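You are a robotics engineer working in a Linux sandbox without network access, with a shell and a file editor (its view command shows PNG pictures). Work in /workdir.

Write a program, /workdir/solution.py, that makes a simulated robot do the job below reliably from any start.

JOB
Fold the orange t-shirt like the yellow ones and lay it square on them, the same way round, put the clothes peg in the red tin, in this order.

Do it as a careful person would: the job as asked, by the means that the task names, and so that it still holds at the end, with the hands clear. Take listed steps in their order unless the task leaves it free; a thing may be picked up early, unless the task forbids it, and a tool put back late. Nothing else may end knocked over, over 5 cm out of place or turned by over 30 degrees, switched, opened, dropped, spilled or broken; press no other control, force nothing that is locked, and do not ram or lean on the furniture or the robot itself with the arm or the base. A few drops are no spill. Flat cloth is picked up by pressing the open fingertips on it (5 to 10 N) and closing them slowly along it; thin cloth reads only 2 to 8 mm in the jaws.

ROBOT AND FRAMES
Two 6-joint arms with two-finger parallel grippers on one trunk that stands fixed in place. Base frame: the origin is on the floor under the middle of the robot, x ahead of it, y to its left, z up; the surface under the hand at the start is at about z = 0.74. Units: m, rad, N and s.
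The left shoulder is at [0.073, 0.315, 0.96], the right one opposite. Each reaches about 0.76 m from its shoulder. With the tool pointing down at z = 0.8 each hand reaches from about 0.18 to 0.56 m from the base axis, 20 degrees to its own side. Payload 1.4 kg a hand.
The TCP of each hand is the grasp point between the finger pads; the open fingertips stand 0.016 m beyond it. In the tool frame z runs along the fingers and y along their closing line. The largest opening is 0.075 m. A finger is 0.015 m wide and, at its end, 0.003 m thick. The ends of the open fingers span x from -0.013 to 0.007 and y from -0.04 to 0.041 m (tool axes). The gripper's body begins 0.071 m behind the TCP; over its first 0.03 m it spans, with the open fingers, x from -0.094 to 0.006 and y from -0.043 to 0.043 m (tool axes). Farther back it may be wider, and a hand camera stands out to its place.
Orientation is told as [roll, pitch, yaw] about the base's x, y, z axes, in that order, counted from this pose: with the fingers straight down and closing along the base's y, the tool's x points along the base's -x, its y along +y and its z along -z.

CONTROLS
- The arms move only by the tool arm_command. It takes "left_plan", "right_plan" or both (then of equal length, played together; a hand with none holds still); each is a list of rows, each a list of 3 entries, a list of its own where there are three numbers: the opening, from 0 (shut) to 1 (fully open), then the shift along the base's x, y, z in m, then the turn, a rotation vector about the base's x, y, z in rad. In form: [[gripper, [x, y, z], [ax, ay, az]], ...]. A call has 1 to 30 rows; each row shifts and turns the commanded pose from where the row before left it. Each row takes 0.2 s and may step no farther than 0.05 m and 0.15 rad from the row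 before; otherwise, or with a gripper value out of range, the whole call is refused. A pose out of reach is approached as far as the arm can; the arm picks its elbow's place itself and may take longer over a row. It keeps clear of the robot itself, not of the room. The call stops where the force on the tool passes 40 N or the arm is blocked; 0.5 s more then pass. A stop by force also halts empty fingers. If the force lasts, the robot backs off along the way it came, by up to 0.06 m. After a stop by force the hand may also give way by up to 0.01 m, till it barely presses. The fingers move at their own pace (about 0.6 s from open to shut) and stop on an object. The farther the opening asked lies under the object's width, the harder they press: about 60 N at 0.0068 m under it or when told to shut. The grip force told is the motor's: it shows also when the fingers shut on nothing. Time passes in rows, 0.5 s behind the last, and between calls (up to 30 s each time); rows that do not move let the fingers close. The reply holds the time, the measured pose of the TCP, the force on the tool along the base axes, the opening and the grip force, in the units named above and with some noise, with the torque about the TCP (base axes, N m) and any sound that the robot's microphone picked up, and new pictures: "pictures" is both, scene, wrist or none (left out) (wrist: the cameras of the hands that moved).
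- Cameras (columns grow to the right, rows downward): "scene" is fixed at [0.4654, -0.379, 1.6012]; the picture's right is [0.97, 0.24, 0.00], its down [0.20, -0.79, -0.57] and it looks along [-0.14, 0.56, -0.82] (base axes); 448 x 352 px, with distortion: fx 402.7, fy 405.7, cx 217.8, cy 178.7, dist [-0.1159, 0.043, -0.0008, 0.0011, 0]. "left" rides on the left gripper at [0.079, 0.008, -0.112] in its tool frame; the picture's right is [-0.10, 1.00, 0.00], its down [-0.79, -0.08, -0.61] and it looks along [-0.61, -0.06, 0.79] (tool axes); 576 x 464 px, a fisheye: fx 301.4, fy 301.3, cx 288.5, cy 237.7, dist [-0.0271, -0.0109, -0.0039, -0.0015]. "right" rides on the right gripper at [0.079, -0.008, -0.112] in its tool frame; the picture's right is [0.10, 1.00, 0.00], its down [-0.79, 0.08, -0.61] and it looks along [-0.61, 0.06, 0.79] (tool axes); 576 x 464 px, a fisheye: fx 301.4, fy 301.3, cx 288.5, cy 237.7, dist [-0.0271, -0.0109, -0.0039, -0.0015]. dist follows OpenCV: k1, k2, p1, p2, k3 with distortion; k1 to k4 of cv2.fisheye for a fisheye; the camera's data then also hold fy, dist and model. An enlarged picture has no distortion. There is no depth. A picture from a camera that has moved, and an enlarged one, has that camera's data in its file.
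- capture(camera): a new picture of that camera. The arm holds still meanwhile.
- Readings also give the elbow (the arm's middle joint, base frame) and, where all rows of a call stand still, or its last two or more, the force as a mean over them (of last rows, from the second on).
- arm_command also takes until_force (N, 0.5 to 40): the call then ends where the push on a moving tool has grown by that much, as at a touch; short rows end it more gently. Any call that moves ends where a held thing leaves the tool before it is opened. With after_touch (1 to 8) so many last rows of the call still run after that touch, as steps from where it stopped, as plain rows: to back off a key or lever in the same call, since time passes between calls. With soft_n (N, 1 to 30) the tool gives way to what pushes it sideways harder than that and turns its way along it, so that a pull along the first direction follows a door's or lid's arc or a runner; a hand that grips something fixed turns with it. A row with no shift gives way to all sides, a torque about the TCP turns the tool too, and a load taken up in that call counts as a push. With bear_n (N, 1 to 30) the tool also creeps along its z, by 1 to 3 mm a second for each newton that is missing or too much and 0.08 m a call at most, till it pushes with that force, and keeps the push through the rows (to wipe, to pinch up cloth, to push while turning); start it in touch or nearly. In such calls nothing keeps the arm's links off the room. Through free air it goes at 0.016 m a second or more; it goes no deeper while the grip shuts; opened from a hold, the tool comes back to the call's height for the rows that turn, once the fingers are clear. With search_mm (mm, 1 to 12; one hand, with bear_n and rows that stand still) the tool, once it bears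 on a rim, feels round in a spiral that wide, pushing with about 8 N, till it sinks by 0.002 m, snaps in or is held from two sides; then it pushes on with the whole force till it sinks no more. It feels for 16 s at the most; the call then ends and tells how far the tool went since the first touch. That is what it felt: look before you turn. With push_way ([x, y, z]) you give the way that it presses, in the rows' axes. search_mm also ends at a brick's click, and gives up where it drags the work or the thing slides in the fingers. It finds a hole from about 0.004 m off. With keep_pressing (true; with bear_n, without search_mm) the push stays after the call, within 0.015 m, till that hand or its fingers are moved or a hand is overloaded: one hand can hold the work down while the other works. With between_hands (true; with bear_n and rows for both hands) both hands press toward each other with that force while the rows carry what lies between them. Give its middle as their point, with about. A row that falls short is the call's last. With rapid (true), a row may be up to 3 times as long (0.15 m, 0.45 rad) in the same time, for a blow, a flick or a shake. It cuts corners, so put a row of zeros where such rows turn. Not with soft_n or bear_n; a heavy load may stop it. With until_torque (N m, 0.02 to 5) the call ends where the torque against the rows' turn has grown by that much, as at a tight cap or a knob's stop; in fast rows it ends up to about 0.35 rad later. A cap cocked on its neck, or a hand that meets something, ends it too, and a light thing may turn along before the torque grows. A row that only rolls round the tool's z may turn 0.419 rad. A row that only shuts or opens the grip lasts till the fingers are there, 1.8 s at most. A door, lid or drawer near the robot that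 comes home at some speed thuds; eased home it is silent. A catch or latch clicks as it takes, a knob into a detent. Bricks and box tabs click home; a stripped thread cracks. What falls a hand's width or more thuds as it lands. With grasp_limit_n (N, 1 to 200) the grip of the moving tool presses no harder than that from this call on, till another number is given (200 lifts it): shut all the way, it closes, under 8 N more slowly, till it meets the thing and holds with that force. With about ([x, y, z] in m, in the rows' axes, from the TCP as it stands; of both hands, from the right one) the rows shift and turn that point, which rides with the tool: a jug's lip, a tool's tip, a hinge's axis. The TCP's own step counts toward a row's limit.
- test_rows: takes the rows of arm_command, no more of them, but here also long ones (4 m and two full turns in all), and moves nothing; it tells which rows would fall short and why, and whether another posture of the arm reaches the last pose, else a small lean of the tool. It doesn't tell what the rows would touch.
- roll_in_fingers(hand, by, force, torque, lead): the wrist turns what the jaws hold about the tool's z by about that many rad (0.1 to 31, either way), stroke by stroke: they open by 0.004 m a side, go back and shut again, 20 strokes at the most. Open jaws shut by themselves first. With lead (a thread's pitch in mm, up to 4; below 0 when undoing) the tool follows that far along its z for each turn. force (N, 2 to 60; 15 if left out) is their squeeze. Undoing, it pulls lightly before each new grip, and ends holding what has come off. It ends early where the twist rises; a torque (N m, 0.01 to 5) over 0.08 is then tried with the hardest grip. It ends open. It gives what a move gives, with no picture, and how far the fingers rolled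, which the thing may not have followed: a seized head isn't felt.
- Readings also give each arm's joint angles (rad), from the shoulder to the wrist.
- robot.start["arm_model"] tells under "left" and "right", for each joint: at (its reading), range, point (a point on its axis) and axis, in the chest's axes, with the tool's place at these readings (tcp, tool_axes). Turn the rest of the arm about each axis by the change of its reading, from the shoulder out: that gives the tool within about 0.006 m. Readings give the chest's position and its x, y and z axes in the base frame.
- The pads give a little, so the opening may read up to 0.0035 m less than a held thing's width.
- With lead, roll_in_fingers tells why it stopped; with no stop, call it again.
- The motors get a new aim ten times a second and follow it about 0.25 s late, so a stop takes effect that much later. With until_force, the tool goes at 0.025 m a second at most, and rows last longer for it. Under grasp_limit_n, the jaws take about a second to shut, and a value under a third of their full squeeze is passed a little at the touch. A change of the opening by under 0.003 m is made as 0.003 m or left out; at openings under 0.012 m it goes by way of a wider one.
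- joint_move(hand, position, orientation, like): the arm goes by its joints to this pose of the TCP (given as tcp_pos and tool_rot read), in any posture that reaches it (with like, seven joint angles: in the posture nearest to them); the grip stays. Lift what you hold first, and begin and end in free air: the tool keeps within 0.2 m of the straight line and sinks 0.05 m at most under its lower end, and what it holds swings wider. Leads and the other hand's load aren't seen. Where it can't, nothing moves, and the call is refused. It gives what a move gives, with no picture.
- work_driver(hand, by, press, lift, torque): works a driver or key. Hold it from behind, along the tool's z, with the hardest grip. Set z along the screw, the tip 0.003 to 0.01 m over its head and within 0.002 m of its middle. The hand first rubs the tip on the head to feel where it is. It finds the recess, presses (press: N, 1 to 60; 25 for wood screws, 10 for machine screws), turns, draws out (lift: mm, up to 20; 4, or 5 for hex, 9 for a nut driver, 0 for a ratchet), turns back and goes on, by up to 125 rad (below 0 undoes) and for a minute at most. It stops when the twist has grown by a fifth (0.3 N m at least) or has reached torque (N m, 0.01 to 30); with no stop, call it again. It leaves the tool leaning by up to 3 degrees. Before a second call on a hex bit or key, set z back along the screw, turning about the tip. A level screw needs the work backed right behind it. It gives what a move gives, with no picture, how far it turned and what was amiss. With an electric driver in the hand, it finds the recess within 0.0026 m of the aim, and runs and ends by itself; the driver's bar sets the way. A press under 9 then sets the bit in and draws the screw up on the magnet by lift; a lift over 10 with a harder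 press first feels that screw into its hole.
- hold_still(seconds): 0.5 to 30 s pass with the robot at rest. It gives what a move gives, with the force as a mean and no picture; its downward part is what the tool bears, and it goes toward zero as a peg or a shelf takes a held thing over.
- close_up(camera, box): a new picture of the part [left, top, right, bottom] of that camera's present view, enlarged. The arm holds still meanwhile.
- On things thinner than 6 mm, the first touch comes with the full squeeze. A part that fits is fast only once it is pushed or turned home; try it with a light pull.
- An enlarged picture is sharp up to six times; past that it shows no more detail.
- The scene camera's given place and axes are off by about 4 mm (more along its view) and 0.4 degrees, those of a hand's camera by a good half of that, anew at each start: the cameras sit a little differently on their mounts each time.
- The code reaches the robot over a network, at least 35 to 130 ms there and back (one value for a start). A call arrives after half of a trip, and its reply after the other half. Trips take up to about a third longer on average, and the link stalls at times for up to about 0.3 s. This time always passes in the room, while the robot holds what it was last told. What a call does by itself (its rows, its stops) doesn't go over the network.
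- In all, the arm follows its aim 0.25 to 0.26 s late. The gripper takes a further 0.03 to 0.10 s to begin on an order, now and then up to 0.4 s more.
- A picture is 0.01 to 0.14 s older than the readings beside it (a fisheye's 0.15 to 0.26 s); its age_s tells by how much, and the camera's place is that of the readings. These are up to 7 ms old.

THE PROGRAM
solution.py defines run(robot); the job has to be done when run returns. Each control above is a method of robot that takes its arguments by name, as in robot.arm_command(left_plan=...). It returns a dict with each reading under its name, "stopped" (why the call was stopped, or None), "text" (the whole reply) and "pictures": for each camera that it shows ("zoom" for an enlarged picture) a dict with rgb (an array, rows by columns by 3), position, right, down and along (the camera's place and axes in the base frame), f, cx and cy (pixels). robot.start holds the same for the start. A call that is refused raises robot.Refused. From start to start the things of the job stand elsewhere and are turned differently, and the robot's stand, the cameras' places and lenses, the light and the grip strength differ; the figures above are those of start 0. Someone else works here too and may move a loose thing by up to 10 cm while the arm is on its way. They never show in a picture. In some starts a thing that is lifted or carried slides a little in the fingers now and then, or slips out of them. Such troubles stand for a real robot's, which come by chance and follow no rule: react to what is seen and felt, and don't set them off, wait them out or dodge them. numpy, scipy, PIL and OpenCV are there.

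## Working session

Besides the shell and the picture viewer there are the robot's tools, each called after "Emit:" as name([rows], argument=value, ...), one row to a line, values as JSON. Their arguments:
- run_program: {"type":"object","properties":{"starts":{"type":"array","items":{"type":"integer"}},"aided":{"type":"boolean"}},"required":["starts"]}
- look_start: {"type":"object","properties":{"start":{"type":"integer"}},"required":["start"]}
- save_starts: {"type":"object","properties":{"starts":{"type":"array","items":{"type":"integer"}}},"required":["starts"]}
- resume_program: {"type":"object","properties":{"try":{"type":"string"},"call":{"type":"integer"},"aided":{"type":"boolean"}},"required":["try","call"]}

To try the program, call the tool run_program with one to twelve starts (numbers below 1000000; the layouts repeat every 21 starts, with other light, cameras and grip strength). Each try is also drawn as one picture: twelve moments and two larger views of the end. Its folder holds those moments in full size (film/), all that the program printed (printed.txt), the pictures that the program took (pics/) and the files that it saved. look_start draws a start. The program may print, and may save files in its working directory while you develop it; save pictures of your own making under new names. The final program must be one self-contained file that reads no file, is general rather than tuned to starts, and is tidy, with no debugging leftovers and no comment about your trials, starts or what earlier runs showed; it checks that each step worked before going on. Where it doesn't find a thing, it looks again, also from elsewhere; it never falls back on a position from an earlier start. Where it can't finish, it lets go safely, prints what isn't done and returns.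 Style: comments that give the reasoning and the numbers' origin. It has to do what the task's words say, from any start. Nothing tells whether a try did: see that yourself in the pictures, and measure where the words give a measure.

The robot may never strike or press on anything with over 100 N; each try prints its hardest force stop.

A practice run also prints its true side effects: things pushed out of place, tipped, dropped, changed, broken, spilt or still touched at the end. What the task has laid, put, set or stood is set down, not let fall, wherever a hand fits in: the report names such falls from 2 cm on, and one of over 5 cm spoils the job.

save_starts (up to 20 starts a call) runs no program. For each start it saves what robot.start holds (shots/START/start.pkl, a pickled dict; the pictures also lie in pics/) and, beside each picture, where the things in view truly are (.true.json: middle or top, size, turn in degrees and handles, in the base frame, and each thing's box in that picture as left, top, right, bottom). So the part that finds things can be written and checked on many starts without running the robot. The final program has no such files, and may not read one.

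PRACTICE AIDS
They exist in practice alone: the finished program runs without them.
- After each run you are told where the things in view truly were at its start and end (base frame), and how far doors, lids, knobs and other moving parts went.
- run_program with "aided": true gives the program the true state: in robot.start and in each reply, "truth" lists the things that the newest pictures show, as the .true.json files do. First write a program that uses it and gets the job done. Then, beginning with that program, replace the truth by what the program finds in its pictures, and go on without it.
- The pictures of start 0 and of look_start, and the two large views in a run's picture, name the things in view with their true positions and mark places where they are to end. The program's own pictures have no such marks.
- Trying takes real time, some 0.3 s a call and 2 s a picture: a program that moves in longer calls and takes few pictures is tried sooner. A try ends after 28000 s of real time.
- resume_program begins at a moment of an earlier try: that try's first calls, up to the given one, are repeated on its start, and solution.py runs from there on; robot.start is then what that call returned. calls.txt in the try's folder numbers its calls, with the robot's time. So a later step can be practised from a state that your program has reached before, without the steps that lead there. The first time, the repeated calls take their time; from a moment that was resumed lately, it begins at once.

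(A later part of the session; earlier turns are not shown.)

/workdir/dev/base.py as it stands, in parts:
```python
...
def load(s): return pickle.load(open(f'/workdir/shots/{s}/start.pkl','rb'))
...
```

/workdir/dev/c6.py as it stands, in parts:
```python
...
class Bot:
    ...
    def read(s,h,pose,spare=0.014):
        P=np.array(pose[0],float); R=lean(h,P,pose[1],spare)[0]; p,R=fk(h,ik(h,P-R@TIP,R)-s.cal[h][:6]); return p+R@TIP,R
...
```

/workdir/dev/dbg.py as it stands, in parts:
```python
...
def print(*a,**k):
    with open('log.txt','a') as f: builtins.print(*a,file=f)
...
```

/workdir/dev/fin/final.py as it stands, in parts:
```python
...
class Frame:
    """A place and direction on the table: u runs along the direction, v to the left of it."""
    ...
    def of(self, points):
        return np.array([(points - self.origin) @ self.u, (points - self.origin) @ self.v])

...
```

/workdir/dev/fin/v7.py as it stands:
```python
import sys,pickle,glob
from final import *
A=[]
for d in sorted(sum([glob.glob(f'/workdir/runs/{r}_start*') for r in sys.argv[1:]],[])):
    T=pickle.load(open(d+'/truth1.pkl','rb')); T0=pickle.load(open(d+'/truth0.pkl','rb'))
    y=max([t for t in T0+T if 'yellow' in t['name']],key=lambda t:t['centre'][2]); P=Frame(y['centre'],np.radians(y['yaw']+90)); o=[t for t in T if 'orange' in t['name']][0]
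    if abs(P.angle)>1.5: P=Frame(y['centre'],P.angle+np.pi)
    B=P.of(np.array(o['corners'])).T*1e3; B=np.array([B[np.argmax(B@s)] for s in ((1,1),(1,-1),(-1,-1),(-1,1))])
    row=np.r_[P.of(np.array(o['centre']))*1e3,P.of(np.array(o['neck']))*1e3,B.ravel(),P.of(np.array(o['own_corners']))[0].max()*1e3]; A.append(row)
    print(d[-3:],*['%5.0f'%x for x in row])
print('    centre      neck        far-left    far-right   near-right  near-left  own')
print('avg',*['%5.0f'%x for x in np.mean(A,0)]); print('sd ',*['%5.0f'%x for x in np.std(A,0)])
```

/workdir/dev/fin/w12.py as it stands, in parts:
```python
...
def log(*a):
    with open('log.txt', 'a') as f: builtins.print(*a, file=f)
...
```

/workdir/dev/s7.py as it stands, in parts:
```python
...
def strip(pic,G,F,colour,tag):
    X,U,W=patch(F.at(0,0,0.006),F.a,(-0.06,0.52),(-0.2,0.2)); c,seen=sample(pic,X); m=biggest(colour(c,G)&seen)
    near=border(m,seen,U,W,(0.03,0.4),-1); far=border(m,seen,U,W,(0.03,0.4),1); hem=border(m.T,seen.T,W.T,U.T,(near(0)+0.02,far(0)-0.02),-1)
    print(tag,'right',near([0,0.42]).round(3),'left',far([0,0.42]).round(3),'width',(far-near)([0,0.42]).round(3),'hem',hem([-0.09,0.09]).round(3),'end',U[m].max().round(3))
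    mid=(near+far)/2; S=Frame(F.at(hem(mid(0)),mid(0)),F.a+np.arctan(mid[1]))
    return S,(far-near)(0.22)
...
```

Emit:
run_program(starts=[399,402,404,407,408,409,410,411,412,415,417,418], aided=true)

```text
start 399: the program ran to its end; ended at 221 s after 112 calls; force stops 0; side effects: none; picture: runs/036_start399/film.png
truly, at the start (base frame, m): orange t-shirt middle [0.459, -0.08, 0.742], its own corners (two of the hem, then the upper outer ends) [[0.212, 0.061, 0.742], [0.246, -0.27, 0.742], [0.599, -0.319, 0.743], [0.547, 0.182, 0.743]], the middle of its top edge [0.661, -0.06, 0.742], 100% lying open; clothes peg middle [0.518, 0.334, 0.747], turned -96.0 degrees; peg tin top [0.615, 0.255, 0.744], turned -107.0 degrees; folded yellow t-shirt middle [0.304, 0.364, 0.771], turned -80.0 degrees; folded yellow t-shirt middle [0.318, 0.364, 0.75], turned -83.0 degrees; porch post middle [0.32, -0.475, 0.764], turned -90.0 degrees; porch post middle [0.24, -0.475, 0.764], turned -90.0 degrees; chimney middle [0.42, -0.475, 0.759], turned -90.0 degrees
truly, at the end (base frame, m): orange t-shirt middle [0.298, 0.361, 0.797], its own corners (two of the hem, then the upper outer ends) [[0.37, 0.38, 0.799], [0.375, 0.372, 0.787], [0.342, 0.392, 0.803], [0.383, 0.341, 0.799]], the middle of its top edge [0.409, 0.371, 0.783], 27% lying open; clothes peg middle [0.62, 0.249, 0.751], turned -108.0 degrees; peg tin top [0.615, 0.255, 0.744], turned -107.0 degrees; gable with a hole middle [0.245, -0.535, 0.777], turned 0.0 degrees; porch post middle [0.24, -0.475, 0.764], turned -90.0 degrees; porch post middle [0.32, -0.475, 0.764], turned -90.0 degrees; long plain log middle [0.245, -0.595, 0.75], turned 0.0 degrees; long green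 log middle [0.245, -0.645, 0.75], turned 0.0 degrees; plain gable middle [0.425, -0.535, 0.777], turned 0.0 degrees; long plain log middle [0.245, -0.695, 0.75], turned 0.0 degrees; chimney middle [0.42, -0.475, 0.759], turned -90.0 degrees; long green log middle [0.425, -0.595, 0.75], turned 0.0 degrees; long plain log middle [0.425, -0.645, 0.75], turned 0.0 degrees; long plain log middle [0.245, -0.745, 0.75], turned 0.0 degrees; long plain log middle [0.425, -0.695, 0.75], turned 0.0 degrees; folded yellow t-shirt middle [0.304, 0.364, 0.771], turned -80.0 degrees
The shirt is on the pile and the peg is in the tin.

start 402: the program ran to its end; ended at 206 s after 111 calls; force stops 0; side effects: none; picture: runs/036_start402/film.png
truly, at the start (base frame, m): orange t-shirt middle [0.41, -0.187, 0.742], its own corners (two of the hem, then the upper outer ends) [[0.176, -0.024, 0.742], [0.181, -0.357, 0.742], [0.529, -0.437, 0.742], [0.521, 0.067, 0.743]], the middle of its top edge [0.613, -0.184, 0.742], 100% lying open; clothes peg middle [0.474, 0.278, 0.747], turned -90.0 degrees; peg tin top [0.592, 0.255, 0.744], turned -65.0 degrees; folded yellow t-shirt middle [0.292, 0.279, 0.771], turned -79.0 degrees; folded yellow t-shirt middle [0.305, 0.279, 0.75], turned -82.0 degrees; red tin middle [0.592, 0.255, 0.76], turned -65.0 degrees
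truly, at the end (base frame, m): orange t-shirt middle [0.291, 0.278, 0.795], its own corners (two of the hem, then the upper outer ends) [[0.374, 0.334, 0.784], [0.376, 0.274, 0.789], [0.357, 0.329, 0.796], [0.345, 0.237, 0.806]], the middle of its top edge [0.403, 0.295, 0.782], 28% lying open; clothes peg middle [0.593, 0.265, 0.751], turned -73.0 degrees; peg tin top [0.592, 0.255, 0.744], turned -65.0 degrees; porch post middle [0.24, -0.575, 0.764], turned -90.0 degrees; porch post middle [0.32, -0.575, 0.764], turned -90.0 degrees; gable with a hole middle [0.245, -0.635, 0.777], turned 0.0 degrees; long plain log middle [0.245, -0.695, 0.75], turned 0.0 degrees; chimney middle [0.42, -0.575, 0.759], turned -90.0 degrees; plain gable middle [0.425, -0.635, 0.777], turned 0.0 degrees; long green log middle [0.245, -0.745, 0.75], turned 0.0 degrees; long green log middle [0.425, -0.695, 0.75], turned 0.0 degrees; long plain log middle [0.245, -0.795, 0.75], turned 0.0 degrees; long plain log middle [0.425, -0.745, 0.75], turned 0.0 degrees; long plain log middle [0.245, -0.845, 0.75], turned 0.0 degrees; folded yellow t-shirt middle [0.292, 0.279, 0.771], turned -79.0 degrees; long plain log middle [0.425, -0.795, 0.75], turned 0.0 degrees
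The shirt is on the pile and the peg is in the tin.

start 404: the program ran to its end; ended at 212 s after 112 calls; force stops 0; side effects: none; picture: runs/036_start404/film.png
truly, at the start (base frame, m): orange t-shirt middle [0.446, -0.208, 0.742], its own corners (two of the hem, then the upper outer ends) [[0.185, -0.092, 0.742], [0.253, -0.418, 0.742], [0.61, -0.431, 0.743], [0.507, 0.063, 0.743]], the middle of its top edge [0.645, -0.166, 0.742], 100% lying open; clothes peg middle [0.502, 0.163, 0.747], turned -103.0 degrees; peg tin top [0.635, 0.218, 0.744], turned -68.0 degrees; folded yellow t-shirt middle [0.286, 0.307, 0.771], turned -95.0 degrees; folded yellow t-shirt middle [0.295, 0.294, 0.75], turned -98.0 degrees
truly, at the end (base frame, m): orange t-shirt middle [0.287, 0.301, 0.793], its own corners (two of the hem, then the upper outer ends) [[0.396, 0.338, 0.791], [0.4, 0.256, 0.789], [0.331, 0.359, 0.791], [0.323, 0.247, 0.795]], the middle of its top edge [0.393, 0.274, 0.79], 27% lying open; clothes peg middle [0.656, 0.218, 0.751], turned -90.0 degrees; peg tin top [0.635, 0.218, 0.744], turned -68.0 degrees; porch post middle [0.24, -0.575, 0.764], turned -90.0 degrees; porch post middle [0.32, -0.575, 0.764], turned -90.0 degrees; gable with a hole middle [0.245, -0.635, 0.777], turned 0.0 degrees; chimney middle [0.42, -0.575, 0.759], turned -90.0 degrees; long plain log middle [0.245, -0.695, 0.75], turned 0.0 degrees; plain gable middle [0.425, -0.635, 0.777], turned 0.0 degrees; long green log middle [0.245, -0.745, 0.75], turned 0.0 degrees; long green log middle [0.425, -0.695, 0.75], turned 0.0 degrees; long plain log middle [0.245, -0.795, 0.75], turned 0.0 degrees; long plain log middle [0.425, -0.745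, 0.75], turned 0.0 degrees; folded yellow t-shirt middle [0.286, 0.307, 0.771], turned -95.0 degrees; folded yellow t-shirt middle [0.295, 0.294, 0.75], turned -98.0 degrees; long plain log middle [0.245, -0.845, 0.75], turned 0.0 degrees
The shirt is on the pile and the peg is in the tin.

start 407: the program ran to its end; ended at 203 s after 110 calls; force stops 0; side effects: none; picture: runs/036_start407/film.png
truly, at the start (base frame, m): orange t-shirt middle [0.458, -0.14, 0.742], its own corners (two of the hem, then the upper outer ends) [[0.218, 0.014, 0.742], [0.236, -0.318, 0.742], [0.586, -0.386, 0.743], [0.559, 0.118, 0.743]], the middle of its top edge [0.661, -0.129, 0.742], 100% lying open; clothes peg middle [0.554, 0.269, 0.747], turned -76.0 degrees; peg tin top [0.667, 0.286, 0.744], turned -72.0 degrees; folded yellow t-shirt middle [0.347, 0.293, 0.771], turned -92.0 degrees; folded yellow t-shirt middle [0.357, 0.283, 0.75], turned -94.0 degrees
truly, at the end (base frame, m): orange t-shirt middle [0.342, 0.292, 0.796], its own corners (two of the hem, then the upper outer ends) [[0.421, 0.305, 0.794], [0.425, 0.293, 0.794], [0.398, 0.304, 0.794], [0.407, 0.239, 0.804]], the middle of its top edge [0.453, 0.291, 0.783], 26% lying open; clothes peg middle [0.667, 0.285, 0.751], turned -85.0 degrees; peg tin top [0.667, 0.286, 0.744], turned -72.0 degrees; porch post middle [0.29, -0.525, 0.764], turned -90.0 degrees; gable with a hole middle [0.295, -0.585, 0.777], turned 0.0 degrees; porch post middle [0.37, -0.525, 0.764], turned -90.0 degrees; long plain log middle [0.295, -0.645, 0.75], turned 0.0 degrees; long green log middle [0.295, -0.695, 0.75], turned 0.0 degrees; long plain log middle [0.295, -0.745, 0.75], turned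 0.0 degrees; chimney middle [0.47, -0.525, 0.759], turned -90.0 degrees; plain gable middle [0.475, -0.585, 0.777], turned 0.0 degrees; long plain log middle [0.295, -0.795, 0.75], turned 0.0 degrees; long plain log middle [0.475, -0.695, 0.75], turned 0.0 degrees; folded yellow t-shirt middle [0.347, 0.293, 0.771], turned -92.0 degrees; long plain log middle [0.475, -0.745, 0.75], turned 0.0 degrees; folded yellow t-shirt middle [0.357, 0.283, 0.75], turned -94.0 degrees
The shirt is on the pile and the peg is in the tin.

start 408: the program ran to its end; ended at 235 s after 124 calls; force stops 0; side effects: none; picture: runs/036_start408/film.png
truly, at the start (base frame, m): orange t-shirt middle [0.428, -0.172, 0.742], its own corners (two of the hem, then the upper outer ends) [[0.189, -0.017, 0.742], [0.205, -0.349, 0.742], [0.554, -0.418, 0.743], [0.53, 0.086, 0.743]], the middle of its top edge [0.631, -0.162, 0.742], 100% lying open; clothes peg middle [0.514, 0.224, 0.747], turned -95.0 degrees; peg tin top [0.643, 0.215, 0.744], turned -57.0 degrees; folded yellow t-shirt middle [0.304, 0.319, 0.771], turned -83.0 degrees; folded yellow t-shirt middle [0.317, 0.317, 0.75], turned -86.0 degrees
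truly, at the end (base frame, m): orange t-shirt middle [0.297, 0.322, 0.795], its own corners (two of the hem, then the upper outer ends) [[0.383, 0.354, 0.797], [0.375, 0.324, 0.796], [0.341, 0.379, 0.802], [0.361, 0.279, 0.805]], the middle of its top edge [0.411, 0.331, 0.783], 27% lying open; clothes peg middle [0.633, 0.225, 0.751], turned -97.0 degrees; peg tin top [0.643, 0.215, 0.744], turned -57.0 degrees; porch post middle [0.24, -0.525, 0.764], turned -90.0 degrees; gable with a hole middle [0.245, -0.585, 0.777], turned 0.0 degrees; porch post middle [0.32, -0.525, 0.764], turned -90.0 degrees; long plain log middle [0.245, -0.645, 0.75], turned 0.0 degrees; long green log middle [0.245, -0.695, 0.75], turned 0.0 degrees; chimney middle [0.42, -0.525, 0.759], turned -90.0 degrees; plain gable middle [0.425, -0.585, 0.777], turned 0.0 degrees; long plain log middle [0.245, -0.745, 0.75], turned 0.0 degrees; long green log middle [0.425, -0.645, 0.75], turned 0.0 degrees; long plain log middle [0.245, -0.795, 0.75], turned 0.0 degrees; long plain log middle [0.425, -0.695, 0.75], turned 0.0 degrees; folded yellow t-shirt middle [0.304, 0.319, 0.771], turned -83.0 degrees; long plain log middle [0.425, -0.745, 0.75], turned 0.0 degrees
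The shirt is on the pile and the peg is in the tin.

start 409: the program ran to its end; ended at 204 s after 110 calls; force stops 0; side effects: none; picture: runs/036_start409/film.png
truly, at the start (base frame, m): orange t-shirt middle [0.43, -0.207, 0.742], its own corners (two of the hem, then the upper outer ends) [[0.182, -0.066, 0.742], [0.218, -0.397, 0.742], [0.571, -0.446, 0.743], [0.517, 0.056, 0.743]], the middle of its top edge [0.632, -0.186, 0.742], 100% lying open; clothes peg middle [0.485, 0.236, 0.747], turned -95.0 degrees; peg tin top [0.586, 0.319, 0.744], turned -68.0 degrees; folded yellow t-shirt middle [0.291, 0.293, 0.771], turned -96.0 degrees; folded yellow t-shirt middle [0.3, 0.279, 0.75], turned -98.0 degrees; red tin middle [0.586, 0.319, 0.76], turned -68.0 degrees
truly, at the end (base frame, m): orange t-shirt middle [0.282, 0.296, 0.795], its own corners (two of the hem, then the upper outer ends) [[0.38, 0.355, 0.789], [0.364, 0.276, 0.8], [0.346, 0.321, 0.798], [0.327, 0.241, 0.803]], the middle of its top edge [0.394, 0.29, 0.783], 29% lying open; clothes peg middle [0.611, 0.327, 0.752], turned -83.0 degrees; peg tin top [0.586, 0.319, 0.744], turned -68.0 degrees; porch post middle [0.24, -0.575, 0.764], turned -90.0 degrees; gable with a hole middle [0.245, -0.635, 0.777], turned 0.0 degrees; porch post middle [0.32, -0.575, 0.764], turned -90.0 degrees; long plain log middle [0.245, -0.695, 0.75], turned 0.0 degrees; chimney middle [0.42, -0.575, 0.759], turned -90.0 degrees; long green log middle [0.245, -0.745, 0.75], turned 0.0 degrees; long plain log middle [0.245, -0.795, 0.75], turned 0.0 degrees; long green log middle [0.425, -0.695, 0.75], turned 0.0 degrees; folded yellow t-shirt middle [0.291, 0.293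, 0.771], turned -96.0 degrees; long plain log middle [0.425, -0.745, 0.75], turned 0.0 degrees; folded yellow t-shirt middle [0.3, 0.279, 0.75], turned -98.0 degrees; long plain log middle [0.245, -0.845, 0.75], turned 0.0 degrees; long plain log middle [0.425, -0.795, 0.75], turned 0.0 degrees
The shirt is on the pile and the peg is in the tin.

start 410: the program ran to its end; ended at 215 s after 111 calls; force stops 0; side effects: none; picture: runs/036_start410/film.png
truly, at the start (base frame, m): orange t-shirt middle [0.503, -0.158, 0.742], its own corners (two of the hem, then the upper outer ends) [[0.224, -0.1, 0.742], [0.358, -0.404, 0.742], [0.709, -0.343, 0.743], [0.506, 0.119, 0.743]], the middle of its top edge [0.688, -0.077, 0.742], 100% lying open; clothes peg middle [0.539, 0.258, 0.747], turned -83.0 degrees; peg tin top [0.679, 0.31, 0.744], turned -94.0 degrees; folded yellow t-shirt middle [0.314, 0.307, 0.771], turned -93.0 degrees; folded yellow t-shirt middle [0.324, 0.296, 0.75], turned -95.0 degrees
truly, at the end (base frame, m): orange t-shirt middle [0.305, 0.307, 0.798], its own corners (two of the hem, then the upper outer ends) [[0.365, 0.314, 0.794], [0.369, 0.302, 0.788], [0.348, 0.3, 0.798], [0.364, 0.245, 0.807]], the middle of its top edge [0.417, 0.283, 0.783], 26% lying open; clothes peg middle [0.682, 0.305, 0.751], turned -93.0 degrees; peg tin top [0.679, 0.31, 0.744], turned -94.0 degrees; porch post middle [0.29, -0.525, 0.764], turned -90.0 degrees; gable with a hole middle [0.295, -0.585, 0.777], turned 0.0 degrees; porch post middle [0.37, -0.525, 0.764], turned -90.0 degrees; long plain log middle [0.295, -0.645, 0.75], turned 0.0 degrees; long green log middle [0.295, -0.695, 0.75], turned 0.0 degrees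; long plain log middle [0.295, -0.745, 0.75], turned 0.0 degrees; chimney middle [0.47, -0.525, 0.759], turned -90.0 degrees; plain gable middle [0.475, -0.585, 0.777], turned 0.0 degrees; long plain log middle [0.295, -0.795, 0.75], turned 0.0 degrees; folded yellow t-shirt middle [0.314, 0.307, 0.771], turned -93.0 degrees; long plain log middle [0.475, -0.695, 0.75], turned 0.0 degrees; folded yellow t-shirt middle [0.324, 0.296, 0.75], turned -95.0 degrees; long plain log middle [0.475, -0.745, 0.75], turned 0.0 degrees
The shirt is on the pile and the peg is in the tin.

start 411: the program ran to its end; ended at 201 s after 111 calls; force stops 0; side effects: none; picture: runs/036_start411/film.png
truly, at the start (base frame, m): orange t-shirt middle [0.423, -0.221, 0.742], its own corners (two of the hem, then the upper outer ends) [[0.193, -0.053, 0.742], [0.19, -0.385, 0.742], [0.536, -0.474, 0.743], [0.54, 0.03, 0.743]], the middle of its top edge [0.626, -0.223, 0.742], 100% lying open; clothes peg middle [0.519, 0.378, 0.747], turned -135.0 degrees; peg tin top [0.628, 0.169, 0.744], turned -65.0 degrees; folded yellow t-shirt middle [0.285, 0.295, 0.771], turned -89.0 degrees; folded yellow t-shirt middle [0.295, 0.287, 0.75], turned -92.0 degrees; red tin middle [0.628, 0.169, 0.76], turned -65.0 degrees
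truly, at the end (base frame, m): orange t-shirt middle [0.279, 0.301, 0.795], its own corners (two of the hem, then the upper outer ends) [[0.364, 0.32, 0.796], [0.359, 0.283, 0.789], [0.339, 0.349, 0.793], [0.327, 0.252, 0.81]], the middle of its top edge [0.397, 0.303, 0.783], 29% lying open; clothes peg middle [0.636, 0.157, 0.751], turned -96.0 degrees; peg tin top [0.628, 0.169, 0.744], turned -65.0 degrees; porch post middle [0.24, -0.575, 0.764], turned -90.0 degrees; gable with a hole middle [0.245, -0.635, 0.777], turned 0.0 degrees; porch post middle [0.32, -0.575, 0.764], turned -90.0 degrees; long plain log middle [0.245, -0.695, 0.75], turned 0.0 degrees; chimney middle [0.42, -0.575, 0.759], turned -90.0 degrees; long green log middle [0.245, -0.745, 0.75], turned 0.0 degrees; plain gable middle [0.425, -0.635, 0.777], turned 0.0 degrees; long plain log middle [0.245, -0.795, 0.75], turned 0.0 degrees; long green log middle [0.425, -0.695, 0.75], turned 0.0 degrees; folded yellow t-shirt middle [0.285, 0.295, 0.771], turned -89.0 degrees; long plain log middle [0.425, -0.745, 0.75], turned 0.0 degrees; long plain log middle [0.245, -0.845, 0.75], turned 0.0 degrees; folded yellow t-shirt middle [0.295, 0.287, 0.75], turned -92.0 degrees
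The shirt is on the pile and the peg is in the tin.

start 412: the program ran to its end; ended at 203 s after 111 calls; force stops 0; side effects: clothes peg was let fall 3 cm into its place; picture: runs/036_start412/film.png
truly, at the start (base frame, m): orange t-shirt middle [0.562, -0.14, 0.742], its own corners (two of the hem, then the upper outer ends) [[0.348, 0.049, 0.742], [0.315, -0.283, 0.742], [0.652, -0.402, 0.743], [0.701, 0.1, 0.743]], the middle of its top edge [0.764, -0.159, 0.742], 100% lying open; clothes peg middle [0.548, 0.263, 0.747], turned -92.0 degrees; peg tin top [0.697, 0.346, 0.744], turned -128.0 degrees; folded yellow t-shirt middle [0.364, 0.279, 0.771], turned -85.0 degrees; folded yellow t-shirt middle [0.377, 0.275, 0.75], turned -88.0 degrees
truly, at the end (base frame, m): orange t-shirt middle [0.357, 0.274, 0.796], its own corners (two of the hem, then the upper outer ends) [[0.435, 0.284, 0.79], [0.447, 0.258, 0.789], [0.395, 0.297, 0.801], [0.402, 0.22, 0.798]], the middle of its top edge [0.474, 0.281, 0.783], 27% lying open; clothes peg middle [0.697, 0.344, 0.751], turned -85.0 degrees; peg tin top [0.697, 0.346, 0.744], turned -128.0 degrees; porch post middle [0.34, -0.525, 0.764], turned -90.0 degrees; gable with a hole middle [0.345, -0.585, 0.777], turned 0.0 degrees; long plain log middle [0.345, -0.645, 0.75], turned 0.0 degrees; porch post middle [0.42, -0.525, 0.764], turned -90.0 degrees; long green log middle [0.345, -0.695, 0.75], turned 0.0 degrees; long plain log middle [0.345, -0.745, 0.75], turned 0.0 degrees; chimney middle [0.52, -0.525, 0.759], turned -90.0 degrees; plain gable middle [0.525, -0.585, 0.777], turned 0.0 degrees; long plain log middle [0.345, -0.795, 0.75], turned 0.0 degrees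; long green log middle [0.525, -0.645, 0.75], turned 0.0 degrees; long plain log middle [0.525, -0.695, 0.75], turned 0.0 degrees; folded yellow t-shirt middle [0.364, 0.279, 0.771], turned -85.0 degrees; long plain log middle [0.525, -0.745, 0.75], turned 0.0 degrees
The shirt is on the pile and the peg is in the tin.

start 415: the program ran to its end; ended at 221 s after 111 calls; force stops 0; side effects: none; picture: runs/036_start415/film.png
truly, at the start (base frame, m): orange t-shirt middle [0.456, -0.087, 0.742], its own corners (two of the hem, then the upper outer ends) [[0.193, 0.024, 0.742], [0.268, -0.301, 0.742], [0.624, -0.307, 0.743], [0.511, 0.185, 0.743]], the middle of its top edge [0.654, -0.041, 0.742], 100% lying open; clothes peg middle [0.477, 0.303, 0.747], turned -110.0 degrees; peg tin top [0.59, 0.252, 0.744], turned -64.0 degrees; folded yellow t-shirt middle [0.28, 0.427, 0.771], turned -88.0 degrees; folded yellow t-shirt middle [0.291, 0.42, 0.75], turned -91.0 degrees; red tin middle [0.59, 0.252, 0.76], turned -64.0 degrees
truly, at the end (base frame, m): orange t-shirt middle [0.27, 0.436, 0.797], its own corners (two of the hem, then the upper outer ends) [[0.355, 0.458, 0.794], [0.36, 0.434, 0.788], [0.318, 0.468, 0.792], [0.322, 0.371, 0.808]], the middle of its top edge [0.384, 0.438, 0.783], 25% lying open; clothes peg middle [0.603, 0.252, 0.751], turned -85.0 degrees; peg tin top [0.59, 0.252, 0.744], turned -64.0 degrees; gable with a hole middle [0.245, -0.535, 0.777], turned 0.0 degrees; porch post middle [0.24, -0.475, 0.764], turned -90.0 degrees; long plain log middle [0.245, -0.595, 0.75], turned 0.0 degrees; porch post middle [0.32, -0.475, 0.764], turned -90.0 degrees; long green log middle [0.245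, -0.645, 0.75], turned 0.0 degrees; long plain log middle [0.245, -0.695, 0.75], turned 0.0 degrees; plain gable middle [0.425, -0.535, 0.777], turned 0.0 degrees; chimney middle [0.42, -0.475, 0.759], turned -90.0 degrees; folded yellow t-shirt middle [0.28, 0.427, 0.771], turned -88.0 degrees; long green log middle [0.425, -0.595, 0.75], turned 0.0 degrees; long plain log middle [0.245, -0.745, 0.75], turned 0.0 degrees; folded yellow t-shirt middle [0.291, 0.42, 0.75], turned -91.0 degrees; long plain log middle [0.425, -0.645, 0.75], turned 0.0 degrees
The shirt is on the pile and the peg is in the tin.

start 417: the program ran to its end; ended at 221 s after 110 calls; force stops 0; side effects: none; picture: runs/036_start417/film.png
truly, at the start (base frame, m): orange t-shirt middle [0.416, -0.087, 0.742], its own corners (two of the hem, then the upper outer ends) [[0.196, 0.093, 0.742], [0.175, -0.239, 0.742], [0.515, -0.346, 0.743], [0.546, 0.157, 0.743]], the middle of its top edge [0.619, -0.1, 0.742], 100% lying open; clothes peg middle [0.522, 0.289, 0.747], turned -50.0 degrees; peg tin top [0.672, 0.353, 0.744], turned -88.0 degrees; folded yellow t-shirt middle [0.293, 0.322, 0.771], turned -84.0 degrees; folded yellow t-shirt middle [0.307, 0.319, 0.75], turned -86.0 degrees
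truly, at the end (base frame, m): orange t-shirt middle [0.287, 0.322, 0.796], its own corners (two of the hem, then the upper outer ends) [[0.359, 0.351, 0.802], [0.386, 0.315, 0.787], [0.338, 0.339, 0.799], [0.343, 0.265, 0.804]], the middle of its top edge [0.4, 0.326, 0.783], 26% lying open; clothes peg middle [0.677, 0.351, 0.751], turned -60.0 degrees; peg tin top [0.672, 0.353, 0.744], turned -88.0 degrees; gable with a hole middle [0.245, -0.535, 0.777], turned 0.0 degrees; porch post middle [0.24, -0.475, 0.764], turned -90.0 degrees; porch post middle [0.32, -0.475, 0.764], turned -90.0 degrees; long plain log middle [0.245, -0.595, 0.75], turned 0.0 degrees; long green log middle [0.245, -0.645, 0.75], turned 0.0 degrees; long plain log middle [0.245, -0.695, 0.75], turned 0.0 degrees; plain gable middle [0.425, -0.535, 0.777], turned 0.0 degrees; chimney middle [0.42, -0.475, 0.759], turned -90.0 degrees; long green log middle [0.425, -0.595, 0.75], turned 0.0 degrees; long plain log middle [0.245, -0.745, 0.75], turned 0.0 degrees; long plain log middle [0.425, -0.645, 0.75], turned 0.0 degrees; long plain log middle [0.425, -0.695, 0.75], turned 0.0 degrees; folded yellow t-shirt middle [0.293, 0.322, 0.771], turned -84.0 degrees
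The shirt is on the pile and the peg is in the tin.

start 418: the program ran to its end; ended at 216 s after 111 calls; force stops 0; side effects: none; picture: runs/036_start418/film.png
truly, at the start (base frame, m): orange t-shirt middle [0.517, -0.125, 0.742], its own corners (two of the hem, then the upper outer ends) [[0.237, -0.068, 0.742], [0.373, -0.372, 0.742], [0.724, -0.309, 0.743], [0.518, 0.151, 0.742]], the middle of its top edge [0.702, -0.043, 0.742], 100% lying open; clothes peg middle [0.558, 0.218, 0.747], turned 61.0 degrees; peg tin top [0.669, 0.301, 0.744], turned -98.0 degrees; folded yellow t-shirt middle [0.336, 0.322, 0.771], turned -94.0 degrees; folded yellow t-shirt middle [0.345, 0.309, 0.75], turned -97.0 degrees; red tin middle [0.669, 0.301, 0.76], turned -98.0 degrees
truly, at the end (base frame, m): orange t-shirt middle [0.331, 0.321, 0.795], its own corners (two of the hem, then the upper outer ends) [[0.423, 0.357, 0.795], [0.424, 0.31, 0.79], [0.381, 0.325, 0.796], [0.378, 0.266, 0.797]], the middle of its top edge [0.441, 0.304, 0.788], 26% lying open; clothes peg middle [0.694, 0.299, 0.751], turned 81.0 degrees; peg tin top [0.669, 0.301, 0.744], turned -98.0 degrees; porch post middle [0.29, -0.525, 0.764], turned -90.0 degrees; gable with a hole middle [0.295, -0.585, 0.777], turned 0.0 degrees; porch post middle [0.37, -0.525, 0.764], turned -90.0 degrees; long plain log middle [0.295, -0.645, 0.75], turned 0.0 degrees; long green log middle [0.295, -0.695, 0.75], turned 0.0 degrees; chimney middle [0.47, -0.525, 0.759], turned -90.0 degrees; long plain log middle [0.295, -0.745, 0.75], turned 0.0 degrees; plain gable middle [0.475, -0.585, 0.777], turned 0.0 degrees; long green log middle [0.475, -0.645, 0.75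], turned 0.0 degrees; long plain log middle [0.295, -0.795, 0.75], turned 0.0 degrees; long plain log middle [0.475, -0.695, 0.75], turned 0.0 degrees; folded yellow t-shirt middle [0.336, 0.322, 0.771], turned -94.0 degrees; long plain log middle [0.475, -0.745, 0.75], turned 0.0 degrees
The shirt is on the pile and the peg is in the tin.
```

```bash
cd /workdir/dev/fin; python3 q4.py 036; python3 v7.py 036; python3 v6.py 036 > /dev/null; tail -17 /workdir/runs/036_start412/log.txt | cut -c1-200;  tail -17 /workdir/runs/035_start391/log.txt | cut -c1-200
```

```text
036 399 - hem   16 -148  mid   17 -151  sh   23 -147  sun  304  -88  sunL  111 sunR   59  | packet L  101 R  -90 w  191 sunL  137 sunR   54
036 402 - hem   21 -153  mid   21 -152  sh   27 -151  sun  307  -88  sunL  115 sunR   63  | packet L   94 R -104 w  198 sunL  127 sunR   71
036 404 - hem   29 -150  mid   26 -149  sh   29 -147  sun  310  -90  sunL  119 sunR   57  | packet L   90 R -107 w  197 sunL  133 sunR   64
036 407 - hem   14 -159  mid   16 -153  sh   23 -147  sun  307  -90  sunL  113 sunR   57  | packet L   96 R  -86 w  182 sunL  128 sunR   54
036 408 - hem   15 -157  mid   16 -155  sh   21 -153  sun  309  -94  sunL  115 sunR   59  | packet L   99 R  -89 w  188 sunL  129 sunR   59
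036 409 - hem   21 -155  mid   20 -157  sh   25 -155  sun  308  -90  sunL  115 sunR   65  | packet L  102 R  -96 w  198 sunL  128 sunR   70
036 410 - hem   20 -150  mid   21 -148  sh   23 -142  sun  307  -89  sunL  112 sunR   53  | packet L   87 R  -88 w  175 sunL  128 sunR   47
036 411 - hem   18 -153  mid   17 -157  sh   25 -156  sun  305  -92  sunL  117 sunR   64  | packet L  107 R  -87 w  194 sunL  132 sunR   62
036 412 - hem   22 -154  mid   25 -149  sh   29 -140  sun  312  -80  sunL  109 sunR   60  | packet L   85 R  -94 w  179 sunL  120 sunR   59
036 415 - hem   13 -151  mid   17 -151  sh   21 -142  sun  304  -91  sunL  112 sunR   51  | packet L   99 R  -74 w  173 sunL  121 sunR   52
036 417 - hem   14 -160  mid   15 -151  sh   21 -143  sun  306  -95  sunL  116 sunR   48  | packet L   89 R  -86 w  175 sunL  125 sunR   50
036 418 - hem   22 -163  mid   30 -148  sh   39 -136  sun  304  -83  sunL  122 sunR   53  | packet L   93 R  -89 w  182 sunL  130 sunR   52
399    -6    -2   105   -11    87   102   102   -88  -111   -86  -103    76    74
402    -1    -1   112    -5   103    92   103  -105  -102   -76  -101    84    91
404     2    -6   109   -24   100    83   109   -96   -95   -82   -91    80   118
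407    -5    -1   106     2    96    97   121   -65   -96   -94  -105    64    78
408    -7     4   108    -1    96    98   101   -92  -103   -76  -106    83    83
409    -9     2   103     8    93    96    91   -90   -98   -94  -102    84    82
410    -9    -0   104   -19   104    79   107   -87   -98   -79  -101    81    55
411    -6     6   112     6    96   104   109   -78  -109   -78  -103    95    79
412    -7    -4   110    -8   107    81   113   -78  -115   -81   -97    84    81
415   -10     9   104     7   104    87   102   -73  -102   -65  -100    84    80
417    -6     1   107    -7   104    88   124   -60   -98   -79  -107    82    92
418    -5    -1   106   -11    98    88   110   -82   -95   -95  -107    79    89
    centre      neck        far-left    far-right   near-right  near-left  own
avg    -6     0   107    -5    99    91   108   -83  -102   -82  -102    81    83
sd      3     4     3    10     6     8     9    12     6     8     4     7    14
179.4 take_peg:1248 l[558,254,741] r[1,1,85] F2.3 w45.0 
180.2 take_peg:1249 l[557,254,741] r[2,1,85] F0.0 w45.0 
182.8 take_peg:1250 l[555,255,741] r[2,1,85] F-0.4 w16.3 
184.6 take_peg:1251 l[560,255,842] r[2,1,85] F-1.5 w16.3 
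   plan_release [0.705 0.333 0.771]
187.0 put_in_tin:1266 l[699,335,818] r[-33,-1,85] F1.3 w16.3 
187.9 put_in_tin:1266 l[705,333,820] r[-34,-1,85] F0.7 w16.3 
   tin_is_there True
190.8 put_in_tin:1273 l[709,335,778] r[-35,-1,85] F1.5 w16.3 
191.6 put_in_tin:1278 l[706,333,775] r[-34,-1,85] F-2.7 w16.3 
192.6 put_in_tin:1279 l[705,333,774] r[-34,-1,85] F-1.7 w31.4 
195.1 put_in_tin:1282 l[690,333,920] r[-34,-1,85] F-2.5 w31.4 
   fit_tin F(0.684,0.351,51.2) m=0.01
196.5 locate:810 l[610,328,921] r[-16,-4,88] F-1.6 w45.3 
   fit_tin F(0.705,0.334,50.7) m=0.02
   peg_in_tin True
203.4 park:761 l[195,549,1003] r[1,-4,55] F-2.9 w45.3 
199.7 take_peg:1236 l[560,255,741] r[1,1,85] F1.6 w45.1 
200.5 take_peg:1237 l[556,255,742] r[3,1,86] F0.7 w45.1 
202.9 take_peg:1238 l[558,256,745] r[2,1,86] F-0.3 w16.3 
204.6 take_peg:1239 l[563,256,843] r[1,1,87] F-1.0 w16.3 
   plan_release [0.708 0.334 0.771]
207.4 put_in_tin:1254 l[699,333,815] r[-32,0,84] F-0.5 w16.3 
208.3 put_in_tin:1254 l[708,334,820] r[-34,-1,85] F0.0 w16.3 
   tin_is_there True
211.7 put_in_tin:1261 l[711,334,779] r[-35,-1,85] F0.7 w16.3 
212.7 put_in_tin:1266 l[706,333,775] r[-33,0,85] F-0.9 w16.3 
213.7 put_in_tin:1267 l[706,333,775] r[-33,0,85] F-1.6 w31.3 
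216.4 put_in_tin:1270 l[693,334,920] r[-35,-1,84] F-2.3 w31.3 
   fit_tin F(0.699,0.347,51.7) m=0.04
217.9 locate:808 l[613,329,923] r[-15,-3,88] F-2.3 w45.2 
   fit_tin F(0.707,0.336,-129.6) m=0.02
   peg_in_tin True
225.1 park:759 l[195,552,1003] r[1,-4,56] F-2.9 w45.2 
```

View /workdir/dev/o.png

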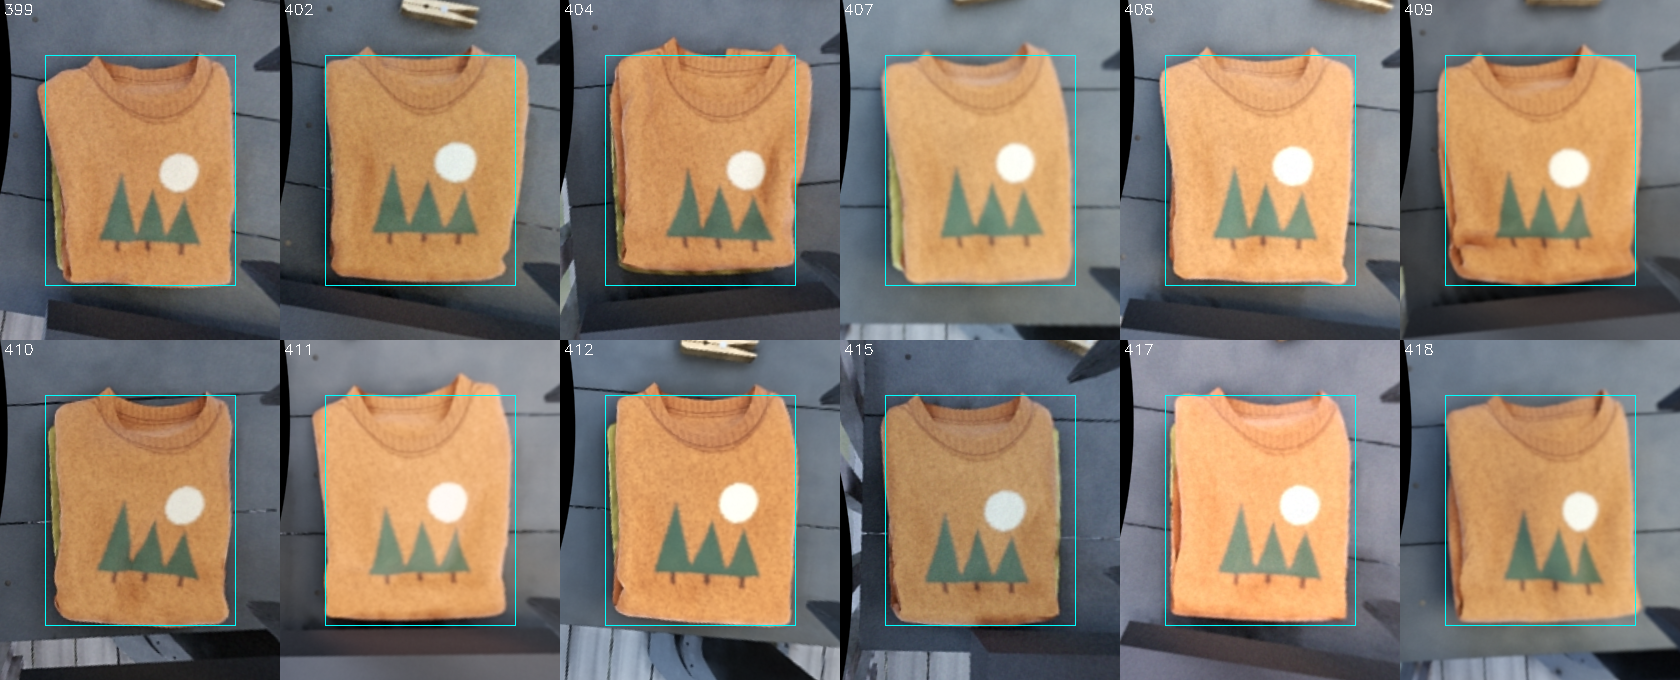

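```bash
cd /workdir/dev/fin; cat > r3.py <<'E'
import sys,glob,re,pickle
from final import *
out=[]
for d in sorted(sum([glob.glob(f'/workdir/runs/{r}_start*') for r in sys.argv[1:]],[])):
    try: L=open(d+'/log.txt').read().split('\n')
    except: continue
    p=[l for l in L if 'plan_release' in l]
    if not p: continue
    s=int(d.split('start')[-1]); pl=np.array(p[-1].split('[')[1].strip(']').split(),float)
    R=[l for l in L if 'put_in_tin' in l]
    i=max(k for k,l in enumerate(R) if ' w16' in l or ' w15' in l)
    g=lambda l:(eval(re.search(r' l(\[.*?\])',l).group(1)),re.search(r' r(\[.*?\])',l).group(1),re.search(r'F(\S+)',l).group(1))
    T=pickle.load(open(d+'/truth1.pkl','rb')); T0=pickle.load(open(d+'/truth0.pkl','rb'))
    f=lambda T:[t for t in T if t['name']=='peg tin'][0]
    t0,t1=f(T0),f(T); pg=[t for t in T if t['name']=='clothes peg'][0]
    F=Frame(t1['top'],np.radians(t1['yaw']))
    out.append((s%21,f"L{s%21:2d} {d[-12:]} plan z {pl[2]:.3f} lastshut {g(R[i])} prev {g(R[i-1])[0][2]} open z {g(R[i+1])[0][2]} tin moved {np.round((np.array(t1['top'])-t0['top'])*1e3)[:2]} peg in tin {F.of(np.array(pg['centre'])).round(3)*1e3} dyaw {(pg['yaw']-t1['yaw']+90)%180-90}"))
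for _,l in sorted(out): print(l)
E
python3 r3.py 027 031 035 036
```

```text
Traceback (most recent call last):
  File "/workdir/dev/fin/r3.py", line 15, in <module>
    t0,t1=f(T0),f(T); pg=[t for t in T if t['name']=='clothes peg'][0]
          ~^^^^
  File "/workdir/dev/fin/r3.py", line 14, in <lambda>
    f=lambda T:[t for t in T if t['name']=='peg tin'][0]
               ~~~~~~~~~~~~~~~~~~~~~~~~~~~~~~~~~~~~~~^^^
IndexError: list index out of range
```

```bash
cd /workdir/dev/fin; python3 - <<'E'
s=open('r3.py').read()
s=s.replace("    t0,t1=f(T0),f(T); pg=[t for t in T if t['name']=='clothes peg'][0]\n","    try: t0,t1=f(T0),f(T); pg=[t for t in T if t['name']=='clothes peg'][0]\n    except IndexError: continue\n")
open('r3.py','w').write(s)
E
python3 r3.py 027 031 035 036
```

```text
L 0 035_start378 plan z 0.755 lastshut ([622, 247, 760], '[-16,-14,80]', '0.2') prev 761 open z 759 tin moved [0. 0.] peg in tin [6. 6.] dyaw 1.0
L 0 036_start399 plan z 0.755 lastshut ([621, 246, 760], '[-16,-14,80]', '-0.5') prev 761 open z 760 tin moved [0. 0.] peg in tin [4. 7.] dyaw -1.0
L 1 031_start316 plan z 0.761 lastshut ([658, 312, 767], '[-28,-22,114]', '-0.7') prev 768 open z 767 tin moved [0. 0.] peg in tin [ 6. -3.] dyaw -16.0
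L 1 035_start379 plan z 0.761 lastshut ([666, 314, 764], '[-29,-22,113]', '0.7') prev 808 open z 765 tin moved [0. 0.] peg in tin [ 8. 11.] dyaw -23.0
L 2 031_start317 plan z 0.763 lastshut ([695, 200, 766], '[-41,-19,99]', '2.8') prev 805 open z 764 tin moved [0. 0.] peg in tin [13. 16.] dyaw -19.0
L 2 035_start380 plan z 0.763 lastshut ([697, 207, 772], '[-43,-19,100]', '1.2') prev 769 open z 774 tin moved [0. 0.] peg in tin [11. 18.] dyaw -15.0
L 3 031_start318 plan z 0.754 lastshut ([597, 250, 759], '[-13,-11,103]', '0.9') prev 803 open z 759 tin moved [0. 0.] peg in tin [-4.  7.] dyaw -11.0
L 3 036_start402 plan z 0.754 lastshut ([595, 251, 761], '[-13,-6,102]', '-1.0') prev 761 open z 760 tin moved [0. 0.] peg in tin [-9.  5.] dyaw -8.0
L 4 035_start382 plan z 0.754 lastshut ([677, 344, 759], '[-16,-39,64]', '3.4') prev 807 open z 756 tin moved [0. 0.] peg in tin [ 4. 14.] dyaw -12.0
L 5 031_start320 plan z 0.759 lastshut ([634, 214, 764], '[-20,-4,102]', '0.6') prev 810 open z 764 tin moved [0. 0.] peg in tin [ 1. 11.] dyaw -10.0
L 5 036_start404 plan z 0.759 lastshut ([636, 212, 765], '[-20,-4,101]', '0.6') prev 808 open z 763 tin moved [0. 0.] peg in tin [ 8. 19.] dyaw -22.0
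L 6 027_start300 plan z 0.757 lastshut ([663, 202, 761], '[-23,-13,85]', '0.8') prev 807 open z 761 tin moved [0. 0.] peg in tin [ 1. 27.] dyaw 0.0
L 6 035_start384 plan z 0.757 lastshut ([661, 202, 760], '[-23,-18,87]', '2.5') prev 810 open z 759 tin moved [0. 0.] peg in tin [ 7. 16.] dyaw -2.0
L 7 027_start301 plan z 0.761 lastshut ([713, 291, 776], '[-52,-6,90]', '-1.2') prev 774 open z 782 tin moved [-28.  -1.] peg in tin [-13.  -0.] dyaw 0.0
L 7 031_start322 plan z 0.764 lastshut ([750, 288, 770], '[-44,2,106]', '-2.2') prev 771 open z 767 tin moved [0. 0.] peg in tin [ 7. 25.] dyaw 11.0
L 7 035_start385 plan z 0.770 lastshut ([738, 284, 775], '[-44,-2,110]', '0.9') prev 776 open z 776 tin moved [0. 0.] peg in tin [ 0. 15.] dyaw 18.0
L 8 027_start302 plan z 0.758 lastshut ([681, 304, 763], '[-32,-18,108]', '1.8') prev 809 open z 764 tin moved [0. 0.] peg in tin [-12.  21.] dyaw -14.0
L 8 036_start407 plan z 0.757 lastshut ([665, 284, 762], '[-25,-15,103]', '-0.7') prev 764 open z 761 tin moved [0. 0.] peg in tin [ 1. -0.] dyaw -13.0
L 9 027_start303 plan z 0.756 lastshut ([647, 232, 760], '[-22,-3,100]', '1.5') prev 805 open z 759 tin moved [0. 0.] peg in tin [ 6. 11.] dyaw -25.0
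L 9 031_start324 plan z 0.755 lastshut ([638, 229, 761], '[-17,2,99]', '0.9') prev 804 open z 761 tin moved [0. 0.] peg in tin [ 4. 12.] dyaw -26.0
L 9 036_start408 plan z 0.756 lastshut ([627, 237, 764], '[-22,-22,96]', '-0.5') prev 763 open z 764 tin moved [0. 0.] peg in tin [-14.  -3.] dyaw -40.0
L10 027_start304 plan z 0.760 lastshut ([584, 340, 771], '[-16,-13,105]', '0.1') prev 767 open z 772 tin moved [0. 0.] peg in tin [ 5. 31.] dyaw 0.0
L10 036_start409 plan z 0.754 lastshut ([585, 339, 759], '[-13,-13,105]', '1.4') prev 802 open z 758 tin moved [0. 0.] peg in tin [ 2. 26.] dyaw -15.0
L11 027_start305 plan z 0.758 lastshut ([701, 313, 766], '[-32,-13,105]', '0.1') prev 767 open z 772 tin moved [0. 0.] peg in tin [ 1. 18.] dyaw 10.0
L11 036_start410 plan z 0.758 lastshut ([689, 315, 764], '[-30,-13,93]', '0.2') prev 764 open z 763 tin moved [0. 0.] peg in tin [5. 3.] dyaw 1.0
L12 027_start306 plan z 0.763 lastshut ([644, 193, 774], '[-24,-27,90]', '-1.3') prev 779 open z 774 tin moved [1. 1.] peg in tin [-18.   6.] dyaw -31.0
L12 036_start411 plan z 0.760 lastshut ([637, 171, 765], '[-23,-18,99]', '1.6') prev 812 open z 761 tin moved [0. 0.] peg in tin [14.  2.] dyaw -31.0
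L13 027_start307 plan z 0.759 lastshut ([711, 334, 765], '[-34,0,85]', '1.0') prev 808 open z 770 tin moved [-3.  0.] peg in tin [-10.  13.] dyaw 36.0
L13 031_start328 plan z 0.771 lastshut ([706, 333, 777], '[-34,-1,85]', '-0.2') prev 780 open z 777 tin moved [0. 0.] peg in tin [ 1. -2.] dyaw 50.0
L13 035_start391 plan z 0.771 lastshut ([706, 333, 775], '[-33,0,85]', '-0.9') prev 779 open z 775 tin moved [0. 0.] peg in tin [ 7. -4.] dyaw 33.0
L13 036_start412 plan z 0.771 lastshut ([706, 333, 775], '[-34,-1,85]', '-2.7') prev 778 open z 774 tin moved [0. 0.] peg in tin [2. 1.] dyaw 43.0
L14 035_start392 plan z 0.761 lastshut ([698, 326, 766], '[-26,2,111]', '2.4') prev 809 open z 766 tin moved [0. 0.] peg in tin [1. 1.] dyaw -21.0
L15 027_start309 plan z 0.758 lastshut ([703, 289, 764], '[-34,-12,87]', '-2.4') prev 775 open z 765 tin moved [ 4. -8.] peg in tin [ 5. 19.] dyaw 4.0
L15 031_start330 plan z 0.758 lastshut ([695, 294, 763], '[-35,-12,76]', '1.0') prev 806 open z 764 tin moved [0. 0.] peg in tin [ 8. 22.] dyaw 2.0
L15 035_start393 plan z 0.758 lastshut ([697, 291, 764], '[-34,-11,87]', '-1.8') prev 765 open z 763 tin moved [0. 0.] peg in tin [11. 22.] dyaw 11.0
L16 027_start310 plan z 0.755 lastshut ([605, 256, 756], '[-15,-14,95]', '1.6') prev 807 open z 756 tin moved [0. 0.] peg in tin [6. 9.] dyaw -21.0
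L16 031_start331 plan z 0.754 lastshut ([596, 249, 759], '[-12,-19,95]', '0.9') prev 805 open z 760 tin moved [0. 0.] peg in tin [16.  3.] dyaw -26.0
L16 035_start394 plan z 0.759 lastshut ([607, 258, 763], '[-15,-5,105]', '1.0') prev 809 open z 764 tin moved [0. 0.] peg in tin [ 2. 18.] dyaw -18.0
L16 036_start415 plan z 0.759 lastshut ([604, 252, 764], '[-14,-4,104]', '1.5') prev 806 open z 764 tin moved [0. 0.] peg in tin [ 6. 12.] dyaw -21.0
L17 027_start311 plan z 0.762 lastshut ([751, 318, 774], '[-58,-11,118]', '-1.9') prev 772 open z 781 tin moved [-5.  0.] peg in tin [-10.  17.] dyaw 4.0
L17 031_start332 plan z 0.776 lastshut ([752, 311, 776], '[-46,-7,109]', '1.3') prev 823 open z 777 tin moved [0. 0.] peg in tin [ 1. 10.] dyaw -11.0
L17 035_start395 plan z 0.776 lastshut ([763, 310, 778], '[-48,-4,106]', '1.3') prev 824 open z 780 tin moved [0. 0.] peg in tin [ 2. 13.] dyaw 4.0
L18 036_start417 plan z 0.762 lastshut ([686, 346, 762], '[31,-4,-68]', '1.5') prev 813 open z 762 tin moved [0. 0.] peg in tin [2. 5.] dyaw 28.0
L19 036_start418 plan z 0.757 lastshut ([684, 296, 755], '[-27,-15,87]', '2.2') prev 811 open z 754 tin moved [0. 0.] peg in tin [-1. 25.] dyaw -1.0
L20 031_start335 plan z 0.756 lastshut ([621, 353, 762], '[-17,-5,86]', '0.2') prev 762 open z 764 tin moved [0. 0.] peg in tin [-2. 20.] dyaw 24.0
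L20 035_start398 plan z 0.755 lastshut ([623, 354, 760], '[-15,-11,87]', '1.9') prev 804 open z 760 tin moved [0. 0.] peg in tin [-7. 18.] dyaw 24.0
```

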